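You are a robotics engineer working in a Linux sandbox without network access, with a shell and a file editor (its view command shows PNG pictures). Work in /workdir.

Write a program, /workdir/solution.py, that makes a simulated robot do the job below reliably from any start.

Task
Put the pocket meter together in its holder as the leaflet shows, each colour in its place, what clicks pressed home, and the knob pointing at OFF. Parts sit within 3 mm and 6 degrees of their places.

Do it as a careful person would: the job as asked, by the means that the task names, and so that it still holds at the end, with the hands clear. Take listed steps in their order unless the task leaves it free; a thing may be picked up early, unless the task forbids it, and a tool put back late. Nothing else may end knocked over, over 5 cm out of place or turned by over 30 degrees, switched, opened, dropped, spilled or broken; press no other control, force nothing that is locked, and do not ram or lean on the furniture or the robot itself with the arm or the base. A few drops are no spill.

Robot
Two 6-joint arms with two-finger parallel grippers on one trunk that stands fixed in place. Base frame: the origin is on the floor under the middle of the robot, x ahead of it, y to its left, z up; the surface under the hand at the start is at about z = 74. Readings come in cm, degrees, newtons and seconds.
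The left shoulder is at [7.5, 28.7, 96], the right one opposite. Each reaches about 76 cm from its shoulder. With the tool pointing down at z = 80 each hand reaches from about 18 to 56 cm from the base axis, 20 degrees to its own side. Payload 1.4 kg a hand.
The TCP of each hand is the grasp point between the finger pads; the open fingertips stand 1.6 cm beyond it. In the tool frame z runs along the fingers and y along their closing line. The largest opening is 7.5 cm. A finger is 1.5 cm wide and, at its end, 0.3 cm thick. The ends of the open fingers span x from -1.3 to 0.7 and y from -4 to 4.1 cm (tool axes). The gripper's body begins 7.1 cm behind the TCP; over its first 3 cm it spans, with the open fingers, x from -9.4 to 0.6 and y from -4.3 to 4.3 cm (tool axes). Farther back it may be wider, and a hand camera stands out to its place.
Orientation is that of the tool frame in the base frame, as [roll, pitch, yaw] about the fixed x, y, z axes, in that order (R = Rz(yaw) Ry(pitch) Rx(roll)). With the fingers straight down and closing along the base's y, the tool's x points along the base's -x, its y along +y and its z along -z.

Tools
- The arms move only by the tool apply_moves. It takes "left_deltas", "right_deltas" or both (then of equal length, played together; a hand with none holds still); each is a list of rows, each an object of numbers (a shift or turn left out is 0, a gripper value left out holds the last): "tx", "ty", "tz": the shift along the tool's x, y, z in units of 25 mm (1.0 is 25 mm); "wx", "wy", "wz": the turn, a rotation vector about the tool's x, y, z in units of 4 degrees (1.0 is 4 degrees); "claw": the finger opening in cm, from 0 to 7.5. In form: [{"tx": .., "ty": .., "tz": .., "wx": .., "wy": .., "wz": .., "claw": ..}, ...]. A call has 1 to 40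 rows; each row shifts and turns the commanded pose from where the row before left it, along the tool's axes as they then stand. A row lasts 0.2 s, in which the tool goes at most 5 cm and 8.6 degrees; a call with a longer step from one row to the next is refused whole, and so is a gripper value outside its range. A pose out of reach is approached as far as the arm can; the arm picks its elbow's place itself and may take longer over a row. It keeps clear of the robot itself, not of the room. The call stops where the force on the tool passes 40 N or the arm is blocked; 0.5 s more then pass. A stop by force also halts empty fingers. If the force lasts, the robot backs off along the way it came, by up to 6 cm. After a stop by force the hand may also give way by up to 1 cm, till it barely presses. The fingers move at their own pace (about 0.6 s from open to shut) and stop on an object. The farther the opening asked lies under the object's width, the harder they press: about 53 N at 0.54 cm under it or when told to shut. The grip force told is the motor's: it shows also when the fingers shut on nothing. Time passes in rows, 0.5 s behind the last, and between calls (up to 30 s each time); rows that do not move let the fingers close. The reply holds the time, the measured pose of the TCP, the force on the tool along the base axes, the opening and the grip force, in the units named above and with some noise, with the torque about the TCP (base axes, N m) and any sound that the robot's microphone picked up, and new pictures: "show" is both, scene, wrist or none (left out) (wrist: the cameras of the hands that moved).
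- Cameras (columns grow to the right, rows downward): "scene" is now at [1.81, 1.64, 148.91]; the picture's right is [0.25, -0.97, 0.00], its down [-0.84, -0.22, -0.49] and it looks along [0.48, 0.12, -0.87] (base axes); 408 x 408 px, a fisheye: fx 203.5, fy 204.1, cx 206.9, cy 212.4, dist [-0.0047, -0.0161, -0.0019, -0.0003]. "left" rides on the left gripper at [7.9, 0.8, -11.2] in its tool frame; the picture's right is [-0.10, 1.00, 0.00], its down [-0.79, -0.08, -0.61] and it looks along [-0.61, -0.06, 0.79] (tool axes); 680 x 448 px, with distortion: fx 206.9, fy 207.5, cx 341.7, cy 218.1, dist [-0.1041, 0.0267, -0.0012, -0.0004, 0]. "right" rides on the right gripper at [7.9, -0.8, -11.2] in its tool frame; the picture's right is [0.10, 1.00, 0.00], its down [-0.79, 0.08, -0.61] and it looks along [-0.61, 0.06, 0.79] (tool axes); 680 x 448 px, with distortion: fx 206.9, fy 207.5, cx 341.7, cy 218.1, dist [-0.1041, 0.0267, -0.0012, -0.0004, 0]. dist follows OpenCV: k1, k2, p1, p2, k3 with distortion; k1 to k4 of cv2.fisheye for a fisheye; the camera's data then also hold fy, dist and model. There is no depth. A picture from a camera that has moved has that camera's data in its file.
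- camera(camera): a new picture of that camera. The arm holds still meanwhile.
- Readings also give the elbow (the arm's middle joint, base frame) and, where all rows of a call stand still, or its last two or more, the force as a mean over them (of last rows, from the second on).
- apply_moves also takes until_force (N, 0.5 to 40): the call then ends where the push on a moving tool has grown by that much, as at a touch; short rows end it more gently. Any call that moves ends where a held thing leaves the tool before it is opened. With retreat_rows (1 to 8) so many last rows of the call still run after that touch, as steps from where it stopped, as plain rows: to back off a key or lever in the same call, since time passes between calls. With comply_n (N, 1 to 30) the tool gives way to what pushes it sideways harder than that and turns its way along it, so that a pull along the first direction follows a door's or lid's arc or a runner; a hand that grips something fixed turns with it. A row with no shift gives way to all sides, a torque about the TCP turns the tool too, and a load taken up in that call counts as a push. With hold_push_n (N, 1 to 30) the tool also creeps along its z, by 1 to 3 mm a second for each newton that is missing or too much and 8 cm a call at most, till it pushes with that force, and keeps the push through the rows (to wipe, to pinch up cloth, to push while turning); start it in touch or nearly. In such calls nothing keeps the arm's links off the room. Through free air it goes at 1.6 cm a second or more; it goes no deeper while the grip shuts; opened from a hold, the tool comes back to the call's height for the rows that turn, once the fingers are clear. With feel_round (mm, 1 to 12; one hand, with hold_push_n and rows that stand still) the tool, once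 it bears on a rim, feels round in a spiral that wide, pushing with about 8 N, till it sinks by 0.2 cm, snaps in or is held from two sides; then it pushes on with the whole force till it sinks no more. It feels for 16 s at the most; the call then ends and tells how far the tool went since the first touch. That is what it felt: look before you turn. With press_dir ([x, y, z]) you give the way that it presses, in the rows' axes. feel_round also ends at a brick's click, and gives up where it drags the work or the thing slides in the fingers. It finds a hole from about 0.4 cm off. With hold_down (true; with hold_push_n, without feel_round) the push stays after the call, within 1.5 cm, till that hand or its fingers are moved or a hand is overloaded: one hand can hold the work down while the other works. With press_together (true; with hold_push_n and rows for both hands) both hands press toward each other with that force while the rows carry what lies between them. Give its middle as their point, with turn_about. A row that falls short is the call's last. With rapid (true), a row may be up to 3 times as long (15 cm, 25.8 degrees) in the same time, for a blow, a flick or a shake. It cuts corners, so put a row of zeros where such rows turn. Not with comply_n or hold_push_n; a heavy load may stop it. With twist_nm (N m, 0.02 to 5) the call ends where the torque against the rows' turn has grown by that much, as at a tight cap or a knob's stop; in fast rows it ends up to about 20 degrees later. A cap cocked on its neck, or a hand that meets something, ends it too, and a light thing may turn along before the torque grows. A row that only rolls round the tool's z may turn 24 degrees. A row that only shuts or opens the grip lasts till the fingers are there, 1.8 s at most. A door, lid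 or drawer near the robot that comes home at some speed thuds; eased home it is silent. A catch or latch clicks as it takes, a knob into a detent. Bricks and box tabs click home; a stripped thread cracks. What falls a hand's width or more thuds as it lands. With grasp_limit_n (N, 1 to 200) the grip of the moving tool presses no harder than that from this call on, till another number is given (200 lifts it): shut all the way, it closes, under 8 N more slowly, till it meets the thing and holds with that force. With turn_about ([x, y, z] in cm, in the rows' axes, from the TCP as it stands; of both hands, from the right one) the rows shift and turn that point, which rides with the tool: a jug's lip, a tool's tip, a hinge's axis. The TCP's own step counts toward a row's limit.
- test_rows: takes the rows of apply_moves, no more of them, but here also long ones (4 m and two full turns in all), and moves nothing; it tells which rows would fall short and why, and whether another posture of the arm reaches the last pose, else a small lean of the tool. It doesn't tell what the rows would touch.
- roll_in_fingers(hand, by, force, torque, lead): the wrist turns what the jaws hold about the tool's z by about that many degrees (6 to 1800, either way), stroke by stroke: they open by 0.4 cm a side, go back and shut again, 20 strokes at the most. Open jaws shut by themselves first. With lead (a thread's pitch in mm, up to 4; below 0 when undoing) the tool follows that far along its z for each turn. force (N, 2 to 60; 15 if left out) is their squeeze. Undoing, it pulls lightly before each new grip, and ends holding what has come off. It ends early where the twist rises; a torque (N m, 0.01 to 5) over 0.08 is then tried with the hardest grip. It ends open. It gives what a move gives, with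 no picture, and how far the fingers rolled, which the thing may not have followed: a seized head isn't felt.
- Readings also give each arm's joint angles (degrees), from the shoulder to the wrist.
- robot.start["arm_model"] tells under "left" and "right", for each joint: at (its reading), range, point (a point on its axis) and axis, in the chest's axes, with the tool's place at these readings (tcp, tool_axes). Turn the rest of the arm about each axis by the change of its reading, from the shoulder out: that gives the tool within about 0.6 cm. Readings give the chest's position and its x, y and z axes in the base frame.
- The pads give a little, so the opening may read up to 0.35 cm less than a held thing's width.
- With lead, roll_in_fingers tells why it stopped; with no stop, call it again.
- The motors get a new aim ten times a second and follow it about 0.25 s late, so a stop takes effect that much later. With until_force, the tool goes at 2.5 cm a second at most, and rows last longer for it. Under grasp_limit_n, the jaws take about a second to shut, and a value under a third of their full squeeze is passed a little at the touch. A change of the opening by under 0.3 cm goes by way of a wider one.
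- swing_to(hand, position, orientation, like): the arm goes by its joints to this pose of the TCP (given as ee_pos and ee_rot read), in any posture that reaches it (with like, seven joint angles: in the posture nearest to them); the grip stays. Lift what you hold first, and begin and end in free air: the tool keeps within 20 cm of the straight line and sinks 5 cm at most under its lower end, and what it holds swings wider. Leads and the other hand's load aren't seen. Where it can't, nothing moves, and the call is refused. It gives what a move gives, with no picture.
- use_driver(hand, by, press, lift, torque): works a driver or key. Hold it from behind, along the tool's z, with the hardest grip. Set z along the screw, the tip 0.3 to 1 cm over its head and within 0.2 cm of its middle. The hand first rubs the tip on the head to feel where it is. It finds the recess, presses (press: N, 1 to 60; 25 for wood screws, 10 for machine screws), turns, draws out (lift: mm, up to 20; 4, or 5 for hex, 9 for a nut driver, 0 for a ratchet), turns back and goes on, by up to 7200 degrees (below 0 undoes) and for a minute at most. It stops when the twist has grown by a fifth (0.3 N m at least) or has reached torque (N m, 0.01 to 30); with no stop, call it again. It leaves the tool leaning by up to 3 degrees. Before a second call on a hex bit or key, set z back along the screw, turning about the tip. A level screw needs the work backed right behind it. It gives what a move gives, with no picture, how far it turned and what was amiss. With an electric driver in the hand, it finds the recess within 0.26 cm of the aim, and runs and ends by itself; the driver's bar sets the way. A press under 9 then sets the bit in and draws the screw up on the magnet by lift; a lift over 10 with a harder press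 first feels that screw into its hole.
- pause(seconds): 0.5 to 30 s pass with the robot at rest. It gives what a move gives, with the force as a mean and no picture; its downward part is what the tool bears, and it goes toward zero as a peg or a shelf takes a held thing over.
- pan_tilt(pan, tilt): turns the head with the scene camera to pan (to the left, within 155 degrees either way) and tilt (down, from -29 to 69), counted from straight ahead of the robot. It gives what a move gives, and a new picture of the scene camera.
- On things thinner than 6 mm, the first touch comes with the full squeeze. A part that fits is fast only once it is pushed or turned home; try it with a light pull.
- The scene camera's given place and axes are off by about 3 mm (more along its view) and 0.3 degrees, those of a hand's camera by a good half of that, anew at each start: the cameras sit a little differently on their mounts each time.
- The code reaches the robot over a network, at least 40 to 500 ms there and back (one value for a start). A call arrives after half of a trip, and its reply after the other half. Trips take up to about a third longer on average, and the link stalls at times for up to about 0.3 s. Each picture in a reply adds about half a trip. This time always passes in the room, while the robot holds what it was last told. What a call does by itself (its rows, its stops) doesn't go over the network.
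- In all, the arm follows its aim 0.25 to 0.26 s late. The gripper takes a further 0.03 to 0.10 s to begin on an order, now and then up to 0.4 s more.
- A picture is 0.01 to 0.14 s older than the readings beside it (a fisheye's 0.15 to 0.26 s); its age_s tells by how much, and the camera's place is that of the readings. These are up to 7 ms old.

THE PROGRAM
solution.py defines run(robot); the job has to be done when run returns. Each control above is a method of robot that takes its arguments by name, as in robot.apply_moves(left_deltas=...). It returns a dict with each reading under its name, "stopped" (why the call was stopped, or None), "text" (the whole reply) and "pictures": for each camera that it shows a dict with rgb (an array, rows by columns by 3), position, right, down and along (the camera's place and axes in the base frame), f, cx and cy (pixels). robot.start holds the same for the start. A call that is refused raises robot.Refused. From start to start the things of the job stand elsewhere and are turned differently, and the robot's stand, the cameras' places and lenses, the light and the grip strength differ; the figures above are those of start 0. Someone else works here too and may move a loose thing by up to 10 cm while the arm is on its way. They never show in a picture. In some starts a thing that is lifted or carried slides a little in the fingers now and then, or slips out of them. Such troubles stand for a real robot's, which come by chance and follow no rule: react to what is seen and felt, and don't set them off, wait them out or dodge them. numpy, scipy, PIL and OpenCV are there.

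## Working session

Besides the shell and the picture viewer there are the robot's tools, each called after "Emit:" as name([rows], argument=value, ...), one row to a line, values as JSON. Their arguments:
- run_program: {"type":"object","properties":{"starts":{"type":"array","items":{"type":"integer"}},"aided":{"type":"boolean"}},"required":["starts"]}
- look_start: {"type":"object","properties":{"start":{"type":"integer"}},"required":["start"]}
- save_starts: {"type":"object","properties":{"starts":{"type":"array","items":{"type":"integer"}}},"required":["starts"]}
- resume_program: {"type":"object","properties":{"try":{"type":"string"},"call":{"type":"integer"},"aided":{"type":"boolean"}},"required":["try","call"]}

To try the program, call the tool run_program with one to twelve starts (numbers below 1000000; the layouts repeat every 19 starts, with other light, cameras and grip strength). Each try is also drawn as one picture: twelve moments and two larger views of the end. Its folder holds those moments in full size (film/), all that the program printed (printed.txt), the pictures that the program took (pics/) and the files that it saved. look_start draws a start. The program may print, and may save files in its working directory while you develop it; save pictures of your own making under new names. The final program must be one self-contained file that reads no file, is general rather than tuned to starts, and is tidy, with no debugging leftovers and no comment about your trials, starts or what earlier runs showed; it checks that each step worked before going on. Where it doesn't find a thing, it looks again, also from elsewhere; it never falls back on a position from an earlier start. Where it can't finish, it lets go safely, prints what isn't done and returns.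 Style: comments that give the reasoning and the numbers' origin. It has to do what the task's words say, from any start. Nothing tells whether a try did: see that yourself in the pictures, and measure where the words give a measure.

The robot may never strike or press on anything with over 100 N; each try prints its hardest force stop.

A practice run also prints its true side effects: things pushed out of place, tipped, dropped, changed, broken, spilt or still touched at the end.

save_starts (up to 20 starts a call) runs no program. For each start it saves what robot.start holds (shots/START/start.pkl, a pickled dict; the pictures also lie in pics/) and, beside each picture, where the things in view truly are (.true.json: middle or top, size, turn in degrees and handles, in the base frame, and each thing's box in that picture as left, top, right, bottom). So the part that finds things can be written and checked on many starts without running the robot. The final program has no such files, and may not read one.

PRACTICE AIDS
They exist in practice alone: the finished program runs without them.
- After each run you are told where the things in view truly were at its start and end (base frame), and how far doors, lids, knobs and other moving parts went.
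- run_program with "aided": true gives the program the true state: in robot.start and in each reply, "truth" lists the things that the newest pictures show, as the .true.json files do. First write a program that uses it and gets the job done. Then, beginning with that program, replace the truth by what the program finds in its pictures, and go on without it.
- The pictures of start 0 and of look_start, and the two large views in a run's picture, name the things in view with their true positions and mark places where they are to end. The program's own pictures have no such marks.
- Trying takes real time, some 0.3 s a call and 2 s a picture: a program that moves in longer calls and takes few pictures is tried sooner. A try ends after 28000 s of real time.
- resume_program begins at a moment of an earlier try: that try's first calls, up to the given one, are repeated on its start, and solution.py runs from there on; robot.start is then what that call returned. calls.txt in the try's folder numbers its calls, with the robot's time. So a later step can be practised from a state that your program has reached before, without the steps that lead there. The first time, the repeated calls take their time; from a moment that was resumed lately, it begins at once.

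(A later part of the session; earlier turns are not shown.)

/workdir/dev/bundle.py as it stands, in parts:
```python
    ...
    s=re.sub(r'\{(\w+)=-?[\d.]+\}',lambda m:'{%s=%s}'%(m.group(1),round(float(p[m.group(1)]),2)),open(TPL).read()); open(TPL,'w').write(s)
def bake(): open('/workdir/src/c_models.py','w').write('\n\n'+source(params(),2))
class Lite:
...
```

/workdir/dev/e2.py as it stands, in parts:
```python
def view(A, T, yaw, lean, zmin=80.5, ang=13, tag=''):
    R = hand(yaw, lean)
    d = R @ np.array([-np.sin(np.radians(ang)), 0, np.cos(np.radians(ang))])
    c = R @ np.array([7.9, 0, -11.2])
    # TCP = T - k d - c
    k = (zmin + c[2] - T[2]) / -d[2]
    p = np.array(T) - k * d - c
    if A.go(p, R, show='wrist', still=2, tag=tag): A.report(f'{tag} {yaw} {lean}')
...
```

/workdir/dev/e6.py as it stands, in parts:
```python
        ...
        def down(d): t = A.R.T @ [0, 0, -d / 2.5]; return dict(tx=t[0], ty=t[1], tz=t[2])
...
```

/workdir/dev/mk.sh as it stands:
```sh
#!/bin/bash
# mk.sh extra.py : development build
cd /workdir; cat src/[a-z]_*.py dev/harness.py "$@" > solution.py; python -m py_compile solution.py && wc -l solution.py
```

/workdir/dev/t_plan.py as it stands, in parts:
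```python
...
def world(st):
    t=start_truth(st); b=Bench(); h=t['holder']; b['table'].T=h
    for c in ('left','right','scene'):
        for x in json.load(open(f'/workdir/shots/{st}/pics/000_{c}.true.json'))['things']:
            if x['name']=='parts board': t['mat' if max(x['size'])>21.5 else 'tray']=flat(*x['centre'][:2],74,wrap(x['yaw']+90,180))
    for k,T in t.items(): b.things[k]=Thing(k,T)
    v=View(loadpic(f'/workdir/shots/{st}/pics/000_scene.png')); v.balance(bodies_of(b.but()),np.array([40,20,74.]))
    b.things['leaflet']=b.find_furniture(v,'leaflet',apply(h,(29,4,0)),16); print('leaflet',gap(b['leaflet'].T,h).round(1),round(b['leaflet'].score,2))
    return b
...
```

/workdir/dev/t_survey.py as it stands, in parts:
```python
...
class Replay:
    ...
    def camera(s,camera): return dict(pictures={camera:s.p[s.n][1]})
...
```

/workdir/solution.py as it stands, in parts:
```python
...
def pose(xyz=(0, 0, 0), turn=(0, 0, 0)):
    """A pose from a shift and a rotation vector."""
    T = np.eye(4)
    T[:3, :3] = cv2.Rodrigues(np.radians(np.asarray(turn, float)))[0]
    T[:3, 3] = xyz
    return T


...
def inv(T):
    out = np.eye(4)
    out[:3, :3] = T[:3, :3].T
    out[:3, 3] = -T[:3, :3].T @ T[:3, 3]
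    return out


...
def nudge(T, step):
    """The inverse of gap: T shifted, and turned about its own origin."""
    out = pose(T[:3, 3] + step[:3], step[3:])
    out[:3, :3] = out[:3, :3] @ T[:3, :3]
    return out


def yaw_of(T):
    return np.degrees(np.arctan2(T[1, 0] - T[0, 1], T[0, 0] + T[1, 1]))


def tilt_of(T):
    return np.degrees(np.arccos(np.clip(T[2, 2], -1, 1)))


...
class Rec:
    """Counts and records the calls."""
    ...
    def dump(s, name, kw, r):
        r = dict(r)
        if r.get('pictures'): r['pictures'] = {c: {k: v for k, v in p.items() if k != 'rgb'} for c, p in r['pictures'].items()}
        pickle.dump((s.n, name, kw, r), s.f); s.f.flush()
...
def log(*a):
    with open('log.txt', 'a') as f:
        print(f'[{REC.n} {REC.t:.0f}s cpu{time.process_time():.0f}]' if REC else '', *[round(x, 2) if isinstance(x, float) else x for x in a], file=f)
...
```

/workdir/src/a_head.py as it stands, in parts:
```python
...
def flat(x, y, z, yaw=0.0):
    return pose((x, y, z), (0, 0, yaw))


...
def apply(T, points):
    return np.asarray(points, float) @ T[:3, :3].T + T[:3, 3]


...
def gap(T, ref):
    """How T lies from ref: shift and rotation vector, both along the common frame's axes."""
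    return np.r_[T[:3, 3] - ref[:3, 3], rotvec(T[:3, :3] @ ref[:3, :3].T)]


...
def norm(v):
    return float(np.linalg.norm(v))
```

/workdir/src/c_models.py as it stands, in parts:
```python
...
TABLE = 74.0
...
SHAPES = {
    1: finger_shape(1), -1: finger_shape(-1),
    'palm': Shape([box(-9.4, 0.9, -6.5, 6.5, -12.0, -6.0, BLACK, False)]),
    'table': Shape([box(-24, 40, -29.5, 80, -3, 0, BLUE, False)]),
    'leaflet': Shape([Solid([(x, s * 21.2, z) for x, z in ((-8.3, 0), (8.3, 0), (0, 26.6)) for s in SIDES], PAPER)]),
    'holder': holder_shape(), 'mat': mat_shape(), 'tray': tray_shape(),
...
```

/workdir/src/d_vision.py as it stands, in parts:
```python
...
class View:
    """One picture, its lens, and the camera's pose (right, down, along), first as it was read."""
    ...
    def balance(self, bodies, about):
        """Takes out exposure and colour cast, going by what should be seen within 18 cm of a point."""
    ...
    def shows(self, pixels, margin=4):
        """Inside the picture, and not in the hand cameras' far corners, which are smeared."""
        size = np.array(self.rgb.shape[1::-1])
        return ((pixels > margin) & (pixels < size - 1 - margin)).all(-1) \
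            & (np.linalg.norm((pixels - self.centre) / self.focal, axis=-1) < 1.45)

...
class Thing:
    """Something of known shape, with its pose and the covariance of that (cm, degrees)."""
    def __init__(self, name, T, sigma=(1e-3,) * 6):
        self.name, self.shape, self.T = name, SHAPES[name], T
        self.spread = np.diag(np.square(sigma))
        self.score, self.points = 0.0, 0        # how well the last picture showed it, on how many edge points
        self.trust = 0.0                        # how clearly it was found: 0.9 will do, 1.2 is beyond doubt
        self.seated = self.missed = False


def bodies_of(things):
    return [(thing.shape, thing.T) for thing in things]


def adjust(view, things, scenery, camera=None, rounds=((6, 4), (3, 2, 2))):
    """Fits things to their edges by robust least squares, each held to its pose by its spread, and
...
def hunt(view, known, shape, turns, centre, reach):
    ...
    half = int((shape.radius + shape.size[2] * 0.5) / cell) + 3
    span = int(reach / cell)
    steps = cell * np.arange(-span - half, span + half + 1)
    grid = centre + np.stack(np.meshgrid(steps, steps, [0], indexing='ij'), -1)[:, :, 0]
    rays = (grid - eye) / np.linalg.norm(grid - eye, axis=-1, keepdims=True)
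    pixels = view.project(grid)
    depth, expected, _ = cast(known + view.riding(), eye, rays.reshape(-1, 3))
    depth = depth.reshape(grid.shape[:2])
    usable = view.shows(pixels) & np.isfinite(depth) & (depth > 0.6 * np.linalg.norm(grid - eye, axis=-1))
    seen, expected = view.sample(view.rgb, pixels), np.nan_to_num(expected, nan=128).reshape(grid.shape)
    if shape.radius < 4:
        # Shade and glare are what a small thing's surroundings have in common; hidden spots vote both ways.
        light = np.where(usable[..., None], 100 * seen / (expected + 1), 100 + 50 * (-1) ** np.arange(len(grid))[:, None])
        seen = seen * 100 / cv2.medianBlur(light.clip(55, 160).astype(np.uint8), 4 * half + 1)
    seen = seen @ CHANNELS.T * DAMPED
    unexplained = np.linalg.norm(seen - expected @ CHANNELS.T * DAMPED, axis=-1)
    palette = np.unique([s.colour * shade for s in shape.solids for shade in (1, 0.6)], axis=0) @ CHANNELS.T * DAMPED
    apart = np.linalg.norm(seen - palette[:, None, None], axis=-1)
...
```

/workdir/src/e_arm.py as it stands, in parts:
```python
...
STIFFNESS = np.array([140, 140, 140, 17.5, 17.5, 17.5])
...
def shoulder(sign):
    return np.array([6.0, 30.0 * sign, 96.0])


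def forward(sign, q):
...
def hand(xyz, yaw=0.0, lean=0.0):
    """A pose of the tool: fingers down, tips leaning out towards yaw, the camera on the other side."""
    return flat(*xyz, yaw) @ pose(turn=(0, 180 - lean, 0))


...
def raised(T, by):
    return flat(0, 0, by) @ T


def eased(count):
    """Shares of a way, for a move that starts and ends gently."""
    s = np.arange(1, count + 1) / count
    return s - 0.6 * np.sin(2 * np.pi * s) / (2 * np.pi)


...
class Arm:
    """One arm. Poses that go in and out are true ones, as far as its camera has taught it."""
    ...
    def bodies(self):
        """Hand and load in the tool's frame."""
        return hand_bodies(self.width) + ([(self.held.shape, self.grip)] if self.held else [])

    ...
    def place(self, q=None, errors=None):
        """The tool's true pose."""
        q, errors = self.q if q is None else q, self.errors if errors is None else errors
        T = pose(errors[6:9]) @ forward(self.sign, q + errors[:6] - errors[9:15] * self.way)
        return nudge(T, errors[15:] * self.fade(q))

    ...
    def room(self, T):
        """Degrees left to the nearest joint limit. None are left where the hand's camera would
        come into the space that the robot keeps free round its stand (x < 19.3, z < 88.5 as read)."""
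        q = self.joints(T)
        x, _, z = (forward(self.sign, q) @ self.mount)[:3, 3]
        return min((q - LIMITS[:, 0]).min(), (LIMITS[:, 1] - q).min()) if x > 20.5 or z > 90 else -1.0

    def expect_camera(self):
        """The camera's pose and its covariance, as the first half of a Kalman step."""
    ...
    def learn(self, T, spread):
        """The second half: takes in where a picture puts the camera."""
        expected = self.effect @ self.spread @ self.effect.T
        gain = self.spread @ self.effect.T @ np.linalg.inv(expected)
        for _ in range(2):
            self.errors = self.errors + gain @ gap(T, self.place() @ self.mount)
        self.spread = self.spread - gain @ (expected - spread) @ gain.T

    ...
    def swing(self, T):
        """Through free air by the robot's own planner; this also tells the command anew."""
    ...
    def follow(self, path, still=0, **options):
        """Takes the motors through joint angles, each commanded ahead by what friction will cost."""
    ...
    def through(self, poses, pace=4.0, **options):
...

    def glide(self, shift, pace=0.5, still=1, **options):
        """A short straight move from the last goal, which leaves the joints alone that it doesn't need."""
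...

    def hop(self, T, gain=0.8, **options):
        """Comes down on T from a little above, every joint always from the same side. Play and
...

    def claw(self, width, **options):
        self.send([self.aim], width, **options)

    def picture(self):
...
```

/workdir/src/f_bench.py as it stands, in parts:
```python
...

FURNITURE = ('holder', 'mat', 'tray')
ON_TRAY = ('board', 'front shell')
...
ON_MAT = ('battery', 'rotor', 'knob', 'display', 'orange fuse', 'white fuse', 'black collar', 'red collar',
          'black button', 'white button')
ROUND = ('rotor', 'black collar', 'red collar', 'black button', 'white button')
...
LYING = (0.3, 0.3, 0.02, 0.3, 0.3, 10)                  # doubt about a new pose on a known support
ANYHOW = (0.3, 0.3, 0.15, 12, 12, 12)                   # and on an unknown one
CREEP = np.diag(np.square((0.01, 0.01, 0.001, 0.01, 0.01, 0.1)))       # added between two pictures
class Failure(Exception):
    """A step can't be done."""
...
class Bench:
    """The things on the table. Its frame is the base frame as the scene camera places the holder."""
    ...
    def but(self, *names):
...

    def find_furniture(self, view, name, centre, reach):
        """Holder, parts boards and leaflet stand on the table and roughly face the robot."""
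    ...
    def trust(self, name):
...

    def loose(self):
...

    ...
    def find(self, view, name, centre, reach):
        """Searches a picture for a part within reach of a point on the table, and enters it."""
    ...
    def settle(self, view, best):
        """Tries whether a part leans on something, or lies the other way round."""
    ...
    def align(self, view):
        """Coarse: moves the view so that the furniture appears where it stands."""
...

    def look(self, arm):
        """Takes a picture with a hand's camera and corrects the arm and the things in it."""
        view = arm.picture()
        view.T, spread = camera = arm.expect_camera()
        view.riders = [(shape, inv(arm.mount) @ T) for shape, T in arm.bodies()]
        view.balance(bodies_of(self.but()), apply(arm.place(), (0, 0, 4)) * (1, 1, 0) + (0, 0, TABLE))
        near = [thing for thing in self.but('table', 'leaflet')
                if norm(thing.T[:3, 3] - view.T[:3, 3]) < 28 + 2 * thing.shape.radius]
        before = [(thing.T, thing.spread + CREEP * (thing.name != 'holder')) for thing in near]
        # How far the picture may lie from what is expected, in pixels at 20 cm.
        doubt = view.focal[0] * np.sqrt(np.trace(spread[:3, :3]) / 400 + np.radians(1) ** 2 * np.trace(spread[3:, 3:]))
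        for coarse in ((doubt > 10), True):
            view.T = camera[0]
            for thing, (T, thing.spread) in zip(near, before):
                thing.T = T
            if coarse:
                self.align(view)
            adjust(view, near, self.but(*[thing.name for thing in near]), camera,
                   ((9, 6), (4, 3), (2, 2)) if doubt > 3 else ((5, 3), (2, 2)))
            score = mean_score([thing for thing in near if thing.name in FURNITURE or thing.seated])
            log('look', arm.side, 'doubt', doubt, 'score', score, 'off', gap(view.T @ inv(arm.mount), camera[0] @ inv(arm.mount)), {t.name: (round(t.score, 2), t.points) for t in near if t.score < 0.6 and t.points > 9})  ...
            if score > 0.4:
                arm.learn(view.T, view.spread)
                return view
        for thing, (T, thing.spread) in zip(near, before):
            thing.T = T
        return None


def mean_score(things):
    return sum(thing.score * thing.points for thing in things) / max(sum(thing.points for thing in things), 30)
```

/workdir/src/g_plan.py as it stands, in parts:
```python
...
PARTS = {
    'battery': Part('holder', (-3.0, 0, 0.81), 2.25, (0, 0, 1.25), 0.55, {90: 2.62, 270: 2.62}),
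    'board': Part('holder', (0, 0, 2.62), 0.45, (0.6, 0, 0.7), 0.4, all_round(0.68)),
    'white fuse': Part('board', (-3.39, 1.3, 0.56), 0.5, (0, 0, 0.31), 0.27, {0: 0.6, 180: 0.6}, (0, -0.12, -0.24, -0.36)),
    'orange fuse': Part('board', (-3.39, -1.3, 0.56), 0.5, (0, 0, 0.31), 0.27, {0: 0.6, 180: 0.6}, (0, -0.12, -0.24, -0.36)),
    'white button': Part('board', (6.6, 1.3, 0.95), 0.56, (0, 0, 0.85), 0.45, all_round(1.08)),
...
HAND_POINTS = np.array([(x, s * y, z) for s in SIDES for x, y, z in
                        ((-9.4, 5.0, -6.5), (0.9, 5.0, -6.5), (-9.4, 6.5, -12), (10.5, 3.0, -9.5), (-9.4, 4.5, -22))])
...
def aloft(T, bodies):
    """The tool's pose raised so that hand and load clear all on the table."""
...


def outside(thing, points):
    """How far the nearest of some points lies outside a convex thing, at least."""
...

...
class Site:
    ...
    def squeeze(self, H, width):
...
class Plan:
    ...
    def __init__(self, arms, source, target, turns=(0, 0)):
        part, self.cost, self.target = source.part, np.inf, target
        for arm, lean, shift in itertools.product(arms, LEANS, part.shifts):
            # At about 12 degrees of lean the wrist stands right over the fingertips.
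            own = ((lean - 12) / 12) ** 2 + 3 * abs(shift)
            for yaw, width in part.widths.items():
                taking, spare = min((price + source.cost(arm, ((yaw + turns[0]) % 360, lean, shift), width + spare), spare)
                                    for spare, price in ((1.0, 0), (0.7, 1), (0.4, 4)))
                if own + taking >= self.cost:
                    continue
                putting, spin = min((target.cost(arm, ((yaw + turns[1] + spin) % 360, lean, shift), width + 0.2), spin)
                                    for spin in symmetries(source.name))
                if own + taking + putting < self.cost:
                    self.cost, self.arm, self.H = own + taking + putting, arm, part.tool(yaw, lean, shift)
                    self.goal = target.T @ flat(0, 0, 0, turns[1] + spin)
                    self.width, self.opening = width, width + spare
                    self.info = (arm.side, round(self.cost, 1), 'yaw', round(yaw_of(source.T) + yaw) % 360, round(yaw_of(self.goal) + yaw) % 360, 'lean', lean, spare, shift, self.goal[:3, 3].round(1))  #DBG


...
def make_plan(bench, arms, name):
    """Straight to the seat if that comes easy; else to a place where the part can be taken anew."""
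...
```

```bash
cd /workdir && python - <<'E'
def sub(path, a, b):
    s=open(path).read(); assert s.count(a)==1, (path,a,s.count(a)); open(path,'w').write(s.replace(a,b))
sub('src/d_vision.py',"    usable = view.shows(pixels) & np.isfinite(depth) & (depth > 0.6 * np.linalg.norm(grid - eye, axis=-1))\n",
"    usable = view.shows(pixels) & (depth > 0.6 * np.linalg.norm(grid - eye, axis=-1))\n    if shape.size[2] < 10:      # only tall things show against the unknown room\n        usable &= np.isfinite(depth)\n")
sub('dev/t_plan.py',"""b.things['leaflet']=b.find_furniture(v,'leaflet',apply(h,(29,4,0)),16); print('leaflet',gap(b['leaflet'].T,h).round(1),round(b['leaflet'].score,2))""","""b.things['leaflet']=b.find_furniture(v,'leaflet',apply(h,(29,4,0)),16) or Thing('leaflet',h@flat(29,4,0)); print('leaflet',gap(b['leaflet'].T,h)[[0,1,5]].round(1),round(b['leaflet'].score,2),end=' ')""")
E
export OMP_NUM_THREADS=1 OPENBLAS_NUM_THREADS=1; python dev/t_plan.py 0 1 2 3 4 5 6 7 8 9 > /tmp/s1.txt 2>&1 & python dev/t_plan.py 10 11 12 13 14 15 16 17 18 > /tmp/s2.txt 2>&1; wait; cat /tmp/s1.txt /tmp/s2.txt
```

```text
leaflet [29.  4.  0.] 0.0 0 8 knob:r3.7/30
leaflet [29.  4.  0.] 0.0 1 13 battery:r0.9/8>[42 -8 75] battery:l1.2/16
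leaflet [25.1  2.9  3. ] 0.58 2 9 white f:l10.1/0 orange :l11.1/0 display:l4.1/30
leaflet [29.  4.  0.] 0.0 3 7 display:r6.5/30
leaflet [29.  4.  0.] 0.0 4 14 white f:l19.9/0 orange :l25.1/-12 knob:r4.9/24
leaflet [29.  4.  0.] 0.0 5 24 battery:r2.5/24>[41  8 74] battery:l1.9/8 display:r1.0/24>[34  2 74] display:l1.2/24 knob:r0.8/16>[43  3 74] knob:l0.6/16
leaflet [30.1 -3.  -5. ] 0.64 6 9 display:r3.9/30
leaflet [ 28.4  -2.8 -20.3] 0.66 7 7 display:r4.5/30
leaflet [29.  4.  0.] 0.0 8 21 battery:l5.7/30 display:r0.6/8>[34  3 74] display:l1.3/24 knob:r2.0/8>[ 45 -14  75] knob:l3.0/30
leaflet [27.2 -5.  12.4] 0.9 9 11 battery:l4.9/24 display:r0.6/16>[34  4 74] display:l0.8/16
leaflet [29.  4.  0.] 0.0 10 12 battery:NONE display:r1.0/24>[36  0 74] display:l1.4/24 knob:r3.2/24
leaflet [28.8  1.9 -7.2] 0.58 11 15 battery:r5.8/24 display:r15.2/24
leaflet [29.  4.  0.] 0.0 12 10 battery:l1.1/8>[44 -1 75] battery:r0.7/8 white f:l10.8/8 orange :r11.1/0
leaflet [29.  4.  0.] 0.0 13 10 battery:NONE display:r1.5/24>[34 -2 74] display:l0.3/16 knob:l5.1/30
leaflet [29.  4.  0.] 0.0 14 11 white f:l9.7/8 orange :l17.1/0
leaflet [ 24.4  -0.1 -20. ] 0.27 15 8 
leaflet [29.  4.  0.] 0.0 16 13 white f:l10.6/8 orange :l16.9/0 knob:l4.2/0
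leaflet [29.  4.  0.] 0.0 17 6 battery:NONE display:r6.4/30 knob:r8.7/24
leaflet [ 27.5   6.7 -11.5] 0.63 18 8 white f:l9.9/0 display:l4.3/30
```

```bash
cd /workdir && python - <<'E'
def sub(path, a, b):
    s=open(path).read(); assert s.count(a)==1, (path,a,s.count(a)); open(path,'w').write(s.replace(a,b))
sub('src/g_plan.py',"{90: 2.62, 270: 2.62}","{0: 4.9, 90: 2.62, 180: 4.9, 270: 2.62}")
sub('src/g_plan.py',"""                    self.goal = target.T @ flat(0, 0, 0, turns[1] + spin)
""","""                    self.spin, self.grip = flat(0, 0, 0, turns[1] + spin), ((yaw + turns[1] + spin) % 360, lean, shift)
                    self.goal = target.T @ self.spin
""")
sub('src/d_vision.py',"""        self.spread = np.diag(np.square(sigma))
""","""        self.spread = np.diag(np.square(sigma))
        if name in ROUND:
            self.spread[5, 5] = 1e-6
""")
s=open('src/f_bench.py').read()
a=s.index("FURNITURE = ("); b=s.index("LYING = ")
names=s[a:b]; s=s[:a]+s[b:]
open('src/c_models.py','a').write(names)
a=s.index("    def look(self, arm):"); b=s.index("def mean_score")
s=s[:a]+'''    def look(self, arm):
        """Takes a picture with a hand's camera and corrects the arm, its load and the things in view."""
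        view = arm.picture()
        view.T, spread = camera = arm.expect_camera()
        view.riders = [(shape, inv(arm.mount) @ T) for shape, T in arm.bodies()]
        view.balance(bodies_of(self.but()), apply(arm.place(), (0, 0, 4)) * (1, 1, 0) + (0, 0, TABLE))
        near = [thing for thing in self.but('table', 'leaflet')
                if norm(thing.T[:3, 3] - view.T[:3, 3]) < 24 + 2 * thing.shape.radius]
        before = [(thing.T, thing.spread + CREEP * (thing.name != 'holder')) for thing in near]
        # How far the picture may lie from what is expected, in pixels at 20 cm.
        doubt = view.focal[0] * np.sqrt(np.trace(spread[:3, :3]) / 400 + np.radians(1) ** 2 * np.trace(spread[3:, 3:]))
        for coarse in ((doubt > 10), True):
            view.T = camera[0]
            for thing, (T, thing.spread) in zip(near, before):
                thing.T = T
            if coarse:
                self.align(view)
            adjust(view, near, self.but(*[thing.name for thing in near]), camera,
                   ((9, 6), (4, 3), (2, 2)) if doubt > 3 else ((5, 3), (2, 2)))
            score = mean_score([thing for thing in near if thing.name in FURNITURE or thing.seated])
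            log('look', arm.side, 'doubt', doubt, 'score', score, 'off', gap(view.T @ inv(arm.mount), camera[0] @ inv(arm.mount)), {t.name: (round(t.score, 2), t.points) for t in near if t.score < 0.55 and t.points > 9})  #DBG
            if score > 0.4:
                arm.learn(view.T, view.spread)
                self.review(view, [thing for thing in near if thing in self.loose()])
                return view
        for thing, (T, thing.spread) in zip(near, before):
            thing.T = T
        return None

    def review(self, view, things):
        """Looks for parts that are not where they were: first nudged, then moved by up to 11 cm."""
        for old in things:
            if old.score > 0.5 or old.points < 25:
                continue
            thing = Thing(old.name, old.T, LYING if tilt_of(old.T) < 3 else ANYHOW)
            adjust(view, [thing], self.but(old.name), rounds=((7, 4), (3, 2)))
            thing = self.settle(view, thing)
            log('review', old.name, old.score, thing.score, gap(thing.T, old.T))  #DBG
            if thing.score > max(0.55, old.score + 0.1):
                thing.trust, self.things[old.name] = old.trust, thing
            elif old.score < 0.33:
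                old.missed = True
                self.find(view, old.name, old.T[:3, 3], 11)

    def fit_load(self, view, arm, sigma):
        """Measures the held part against the camera. Gives it as a thing in the tool's frame."""
        tool, riders = view.T @ inv(arm.mount), view.riders
        thing = Thing(arm.held.name, tool @ arm.grip)
        axes = block_diag(tool[:3, :3], tool[:3, :3])
        thing.spread = axes @ np.diag(np.square(sigma)) @ axes.T
        view.riders = riders[:3]
        adjust(view, [thing], self.but(), rounds=((6, 4), (3, 2), (2,)) if max(sigma) > 3 else ((3, 2), (2,)))
        view.riders, thing.T = riders, inv(tool) @ thing.T
        return thing


'''+s[b:]
open('src/f_bench.py','w').write(s)
sub('src/e_arm.py','''    def claw(self, width, **options):''','''    def press(self, force, about):
        """Commands the motors beyond the joint angles `about` by what it takes to push straight down."""
        lever = np.array([forward(self.sign, about + 0.01 * e)[2, 3] for e in np.eye(6)]) - forward(self.sign, about)[2, 3]
        start, end = self.goal, about - force * lever / np.radians(0.01) / STIFFNESS
        self.follow([start + s * (end - start) for s in eased(2 + int(np.abs(end - start).max() / 1.2))], still=2)

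    def claw(self, width, **options):''')
E
cat > src/h_job.py <<'E'


# ---------------------------------------------------------------- the job

GRIP_FORCE = 25
HOVER = 1.2                 # fingertips that have come down to this height over their grip touch nothing yet
HOP_GAINS = (0.6, 0.45, 0.35, 0.3, 0.25, 0.25, 0.25, 0.25, 0.25)


class Job:
    def __init__(self, robot):
        self.robot, self.bench = robot, Bench()
        self.arms = self.left, self.right = Arm(robot, 'left'), Arm(robot, 'right')
        self.active = None

    # ---- getting about

    @staticmethod
    def parked(arm):
        """Out at the arm's own side, clear of the other arm and of the scene camera's view."""
        return hand((24, 48 * arm.sign, 98), 45 * arm.sign)

    def travel(self, arm, T, **options):
        """Up, across, and to a stop above T."""
        here = arm.place(arm.goal)
        up = aloft(here, arm.bodies())
        arm.through([up] * int(norm(gap(up, here)) > 0.3) + [aloft(T, arm.bodies())], **options)

    def use(self, arm):
        if self.active not in (arm, None):
            self.travel(self.active, self.parked(self.active))
        self.active = arm
        return arm

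    def view_from(self, arm, point, distance):
        """Looks at a point on the table, or as nearly at it as the arm reaches."""
        towards = np.r_[(point - shoulder(arm.sign))[:2], 0]
        yaw = 0.5 * np.degrees(np.arctan2(towards[1], towards[0]))
        for back, lean in itertools.product(range(0, 30, 4), (10, 15, 20, 25, 30, 35, 5, 0, -5)):
            T = hand(point - back * towards / norm(towards), yaw, lean) @ pose((0, 0, -distance))
            if arm.room(T) > 8 and outside(self.bench['leaflet'], apply(T, HAND_POINTS)) > 3:
                self.travel(self.use(arm), T, claw=7.5)
                return self.bench.look(arm)
        return None

    # ---- finding things

    def survey(self):
        bench = self.bench
        for arm in self.arms:
            arm.swing(self.parked(arm))
        view = View(self.robot.pan_tilt(pan=12, tilt=60)['pictures']['scene'])
        view.balance(bodies_of(bench.but()), np.array([40, 20, TABLE]))
        holder = bench.things['holder'] = bench.find_furniture(view, 'holder', np.array([45, 8]), 22)
        holder.spread, bench['table'].T = 1e-6 * np.eye(6), holder.T
        for name, offset, reach in (('mat', (-3, -17, 0), 12), ('tray', (-3, 17, 0), 12), ('leaflet', (29, 4, 0), 16)):
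            bench.things[name] = bench.find_furniture(view, name, apply(holder.T, offset), reach)
        for arm, support, names in ((self.left, 'tray', ON_TRAY), (self.right, 'mat', ON_MAT)):
            middle = apply(bench[support].T, (0, 0, 1))
            # The first picture shows the holder too, and so teaches the arm where it truly is.
            self.view_from(arm, (middle + holder.T[:3, 3]) / 2, 20)
            for shift in (0, -6, 6):
                view = self.view_from(arm, middle + (shift, 0, 0), 15)
                for name in names:
                    if view and bench.trust(name) < 1.15:
                        bench.find(view, name, middle, 12.5 if support == 'mat' else 8)
                if min(bench.trust(name) for name in names) >= 1.15:
                    break

    def search(self, name):
        """Looks for a part from above its last place, and then from above all the others."""
        bench = self.bench
        home = bench['tray' if name in ON_TRAY else 'mat'].T
        spots = [bench[name].T[:3, 3] * (1, 1, 0) + (0, 0, TABLE + 1)] if name in bench.things else []
        spots += [apply(home, (x, 0, 1)) for x in (0, -7, 7)] + [apply(bench['holder'].T, (x, 0, 1)) for x in (0, -14)]
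        for spot in spots:
            view = self.view_from(self.left if spot[1] > 4 else self.right, spot, 13)
            if bench.trust(name) or view and bench.find(view, name, spot, 12):
                return
        raise Failure('it is nowhere to be seen')

    # ---- taking a part

    def pick(self, name):
        """Takes a part up, and gives the plan for it."""
        bench = self.bench
        for _ in range(6):
            if not bench.trust(name):
                self.search(name)
            plan, planned = make_plan(bench, self.arms, name), {thing.name: thing.T for thing in bench.loose()}
            log('PLAN', name, plan.final, plan.info)  #DBG
            arm = self.use(plan.arm)
            self.travel(arm, bench[name].T @ plan.H, claw=plan.opening)
            if bench.look(arm) and self.undisturbed(name, planned) and self.reach_for(name, plan, planned) and self.grasp(name, plan):
                return plan
        raise Failure('it could not be gripped')

    def undisturbed(self, name, planned):
        """Whether the part and its neighbours still lie as they did for the plan."""
        bench = self.bench
        if not bench.trust(name):
            return False
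        near = [thing for thing in bench.loose() if norm(gap(thing.T, bench[name].T)[:2]) < 6]
        return all(thing.name in planned and norm(gap(thing.T, planned[thing.name]) * (1, 1, 1, 0.05, 0.05, 0.05)) < 0.5
                   for thing in near)

    def reach_for(self, name, plan, planned):
        """Brings the open fingers down round the part."""
        bench, arm = self.bench, plan.arm
        for count, gain in enumerate(HOP_GAINS[:5]):
            arm.hop(bench[name].T @ pose((0, 0, HOVER)) @ plan.H, gain)
            if count == 0 and not (bench.look(arm) and self.undisturbed(name, planned)):
                return False
            off = apply(inv(bench[name].T) @ arm.place() @ inv(plan.H), PARTS[name].point) - PARTS[name].point
            log('  reach', off, 'trim', arm.trim)  #DBG
            if norm(off[:2]) < 0.12 + 0.02 * count:
                break
        for short in (0.15, 0.0):
            off = apply(inv(bench[name].T) @ arm.place() @ inv(plan.H), PARTS[name].point) - PARTS[name].point
            if off[2] - short > 0.05:
                arm.glide(bench[name].T[:3, 2] * (short - off[2]), still=2)
            log('  down', apply(inv(bench[name].T) @ arm.place() @ inv(plan.H), PARTS[name].point) - PARTS[name].point)  #DBG
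        return True

    def grasp(self, name, plan):
        """Shuts the fingers, measures the part in them while it still lies, and lifts it."""
        bench, arm, part = self.bench, plan.arm, PARTS[name]
        arm.claw(0, grasp_limit_n=GRIP_FORCE)
        log('  shut', arm.width, plan.width, arm.reply[arm.side + '_grip_force'])  #DBG
        lying = bench[name].T
        if not plan.width - 0.35 < arm.width < plan.width + 0.2:
            arm.claw(plan.opening)
            arm.glide(lying[:3, 2] * 2)
            return False
        H = plan.H
        if len(part.widths) > 4:        # a round grip leaves the part's turn as it is
            H = flat(*part.point, yaw_of(inv(lying) @ arm.place() @ inv(H))) @ inv(pose(part.point)) @ H
        # The pads centre the part and set it square; it keeps its place along them.
        slip = gap(inv(arm.place()) @ lying @ H, np.eye(4)) * (1, 0, 1, 0, 1, 0)
        arm.held, arm.grip = bench.things.pop(name), nudge(np.eye(4), slip) @ inv(H)
        view = bench.look(arm)
        if view:
            before = arm.grip
            load = bench.fit_load(view, arm, (0.08, 0.02, 0.03, 0.5, 1, 2 if name == 'board' else 0.5))
            arm.grip, arm.held.score = load.T, load.score
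            log('  grip', load.score, load.points, 'slip', slip, 'fit', gap(arm.grip, before), 'dz', gap(arm.place() @ arm.grip, lying))  #DBG
        arm.glide(lying[:3, 2] * 1.5, 0.4, still=0)
        return True

    # ---- putting it down

    def watch_load(self, arm):
        view = self.bench.look(arm)
        if view:
            for sigma in ((1e-3,) * 6, (0.03, 0.02, 0.02, 0.3, 0.7, 0.5), (0.3, 0.03, 0.3, 1, 10, 4)):  #DBG
                load = self.bench.fit_load(view, arm, sigma)  #DBG
                log('  load', load.score, load.points, gap(load.T, arm.grip), 'w', arm.width)  #DBG
            arm.grip = self.bench.fit_load(view, arm, (0.03, 0.02, 0.02, 0.3, 0.7, 0.5)).T
        return view

    def goal(self, name, plan):
        part = PARTS[name]
        return self.bench[part.base].T @ part.seat @ plan.spin if plan.final else plan.goal

    def astray(self, name, arm, goal):
        """How far the held part is from over its goal, sideways, at its worst corner."""
        corners = [(0, 0, 0)] if name in ROUND else SHAPES[name].size * [(x, y, 0) for x in (-0.5, 0.5) for y in (-0.5, 0.5)]
        return np.linalg.norm((apply(arm.place() @ arm.grip, corners) - apply(goal, corners))[:, :2], axis=1).max()

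    def put(self, name, plan):
        bench, arm = self.bench, plan.arm
        self.travel(arm, self.goal(name, plan) @ inv(arm.grip))
        self.watch_load(arm)
        above = plan.target.entry + 0.3
        for count, gain in enumerate(HOP_GAINS):
            arm.hop(raised(self.goal(name, plan), above) @ inv(arm.grip), gain)
            if count == 0:
                self.watch_load(arm)
            goal = self.goal(name, plan)
            log('  over', self.astray(name, arm, goal), gap(arm.place() @ arm.grip, raised(goal, above)), 'trim', arm.trim)  #DBG
            if self.astray(name, arm, goal) < (0.05 + 0.01 * count if plan.final else 0.13):
                break
        arm.glide((0, 0, -gap(arm.place() @ arm.grip, goal)[2]), still=2)
        log('  in', gap(arm.place() @ arm.grip, goal), arm.reply[arm.side + '_contact_force'])  #DBG
        about = arm.goal
        for force in (4, 10, 16, 22) if plan.final else (2,):
            arm.press(force, about)
            log('  press', force, gap(arm.place() @ arm.grip, goal), arm.reply[arm.side + '_contact_force'], arm.width, arm.heard)  #DBG
        arm.press(1, about)
        self.watch_load(arm)
        log('  rest', gap(arm.place() @ arm.grip, goal), arm.reply[arm.side + '_contact_force'])  #DBG
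        self.release(plan)
        bench[name].seated = plan.final
        if plan.final:
            bench[name].T = goal
        bench[name].spread = np.diag(np.square((0.05, 0.05, 0.15, 2, 2, 2) if plan.final else LYING))
        arm.through([raised(arm.place(arm.goal), 2)])
        bench.look(arm)
        log('SEAT', name, bench[name].score, bench[name].points, gap(bench[name].T, goal))  #DBG

    def release(self, plan):
        arm = plan.arm
        spare = next((s for s in (1.0, 0.7, 0.45) if plan.target.squeeze(plan.target.part.tool(*plan.grip), plan.width + s) <= 3), 0.3)
        thing, thing.T = arm.held, arm.place() @ arm.grip
        arm.held, self.bench.things[thing.name] = None, thing
        arm.claw(plan.width + spare)
        arm.glide((0, 0, 1.2), 0.4, still=0)

    def fit(self, name):
        for _ in range(3):
            plan = self.pick(name)
            self.put(name, plan)
            if plan.final:
                return
E
cat > dev/main.py <<'E'


def snapshot(job, tag):
    def thing(t): return {k: v for k, v in t.__dict__.items() if k != 'shape'}
    arms = [{k: (thing(v) if k == 'held' and v else v) for k, v in a.__dict__.items() if k not in ('robot', 'reply')} for a in job.arms]
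    pickle.dump((REC.n, {k: thing(t) for k, t in job.bench.things.items()}, arms, job.active and job.active.side), open(f'state_{tag}.pkl', 'wb'))
    log('SNAP', tag, 'call', REC.n)
def restore(robot, path):
    n, things, arms, active = pickle.load(open(path, 'rb'))
    def thing(d):
        t = Thing(d['name'], d['T']); t.__dict__.update(d); return t
    job = Job.__new__(Job); job.robot = robot; robot.n = n; job.bench = Bench(); job.bench.things = {k: thing(d) for k, d in things.items()}
    job.arms = []
    for d in arms:
        a = Arm.__new__(Arm); a.__dict__.update(d); a.robot = robot; a.held = a.held and thing(a.held); job.arms.append(a)
    job.left, job.right = job.arms; job.active = active and getattr(job, active)
    return job
def run(robot):
    global REC
    REC = robot = Rec(robot)
    cfg = json.load(open('/workdir/dev/cfg.json'))
    try:
        if cfg.get('state'): job = restore(robot, cfg['state'])
        else:
            job = Job(robot); job.survey()
        for name in list(PARTS)[:cfg.get('upto', 99)]:
            if name in job.bench.things and job.bench[name].seated: continue
            snapshot(job, name.replace(' ', '_'))
            job.fit(name)
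        snapshot(job, 'end')
        job.view_from(job.active, job.bench['holder'].T[:3, 3] + (0, 0, 4), 10)
    except Exception:
        log(traceback.format_exc()); print(traceback.format_exc()[-300:])
E
echo '{"upto": 4}' > dev/cfg.json; bash dev/mk.sh dev/main.py; python -m pyflakes solution.py 2>/dev/null | head
```

```text
1509 solution.py
```

```bash
cd /workdir && echo '{}' > dev/cfg.json
```

```text
(no output)
```

Emit:
run_program(starts=[19])

```text
start 19: the program ran to its end; ended at 459 s after 219 calls; force stops 0; side effects: mt rotor is still touched; picture: runs/014_start19/film.png
truly, at the start (base frame, cm): meter board middle [52.6, 20.1, 77.1], turned -84.0 degrees; display block middle [54.9, -2.6, 75.5], turned 58.0 degrees; switch rotor middle [48.5, -9.8, 75.5], turned -81.0 degrees; block battery middle [44.7, -3.9, 75.6], turned -67.0 degrees; white fuse middle [39.8, -8.0, 75.9], turned -87.0 degrees; orange fuse middle [39.6, -4.0, 75.9], turned -87.0 degrees; white button middle [37.3, -10.8, 75.5], turned -28.0 degrees; black button middle [42.1, -10.2, 75.5], turned -180.0 degrees; meter front shell middle [51.6, 28.8, 75.7], turned -84.0 degrees; range knob middle [50.5, -14.9, 76.0], turned -87.0 degrees; black socket collar middle [58.8, -9.1, 75.3], turned 147.0 degrees; red socket collar middle [54.2, -16.9, 75.3], turned -162.0 degrees; parts board middle [48.1, -9.5, 75.0], turned -87.0 degrees; meter back shell middle [48.5, 8.0, 75.8], turned -90.0 degrees; folded grey t-shirt middle [46.9, -38.7, 76.9], turned -89.0 degrees; folded grey t-shirt middle [47.6, -38.4, 74.9], turned -91.0 degrees
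truly, at the end (base frame, cm): meter board middle [48.4, 7.9, 77.9], turned -90.0 degrees; display block middle [54.9, -2.6, 75.5], turned 58.0 degrees; switch rotor middle [49.0, 7.9, 77.5], turned -65.0 degrees; white fuse middle [44.7, 9.2, 77.7], turned -90.0 degrees; orange fuse middle [44.8, 6.6, 77.7], turned -90.0 degrees; white button middle [55.0, 9.2, 78.3], turned 4.0 degrees; black button middle [52.6, 7.0, 77.3], turned -91.0 degrees; meter front shell middle [51.6, 28.8, 75.7], turned -84.0 degrees; range knob middle [50.5, -14.9, 76.0], turned -87.0 degrees; black socket collar middle [58.8, -9.1, 75.3], turned 147.0 degrees; red socket collar middle [54.2, -16.9, 75.3], turned -162.0 degrees; meter back shell middle [48.5, 8.0, 75.8], turned -90.0 degrees; parts board middle [52.1, 24.6, 74.9], turned -84.0 degrees; parts board middle [48.1, -9.5, 75.0], turned -87.0 degrees; pocket meter leaflet middle [79.3, 13.1, 87.3], turned -100.0 degrees
ile "solution.py", line 799, in follow
    self.send(aims, **options)
    ~~~~~~~~~^^^^^^^^^^^^^^^^^
  File "solution.py", line 774, in send
    raise Interrupted(reply['stopped'])
<run_path>.Interrupted: stopped in row 5 (right hand): the arm was blocked; the commanded pose is now the measured one
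```

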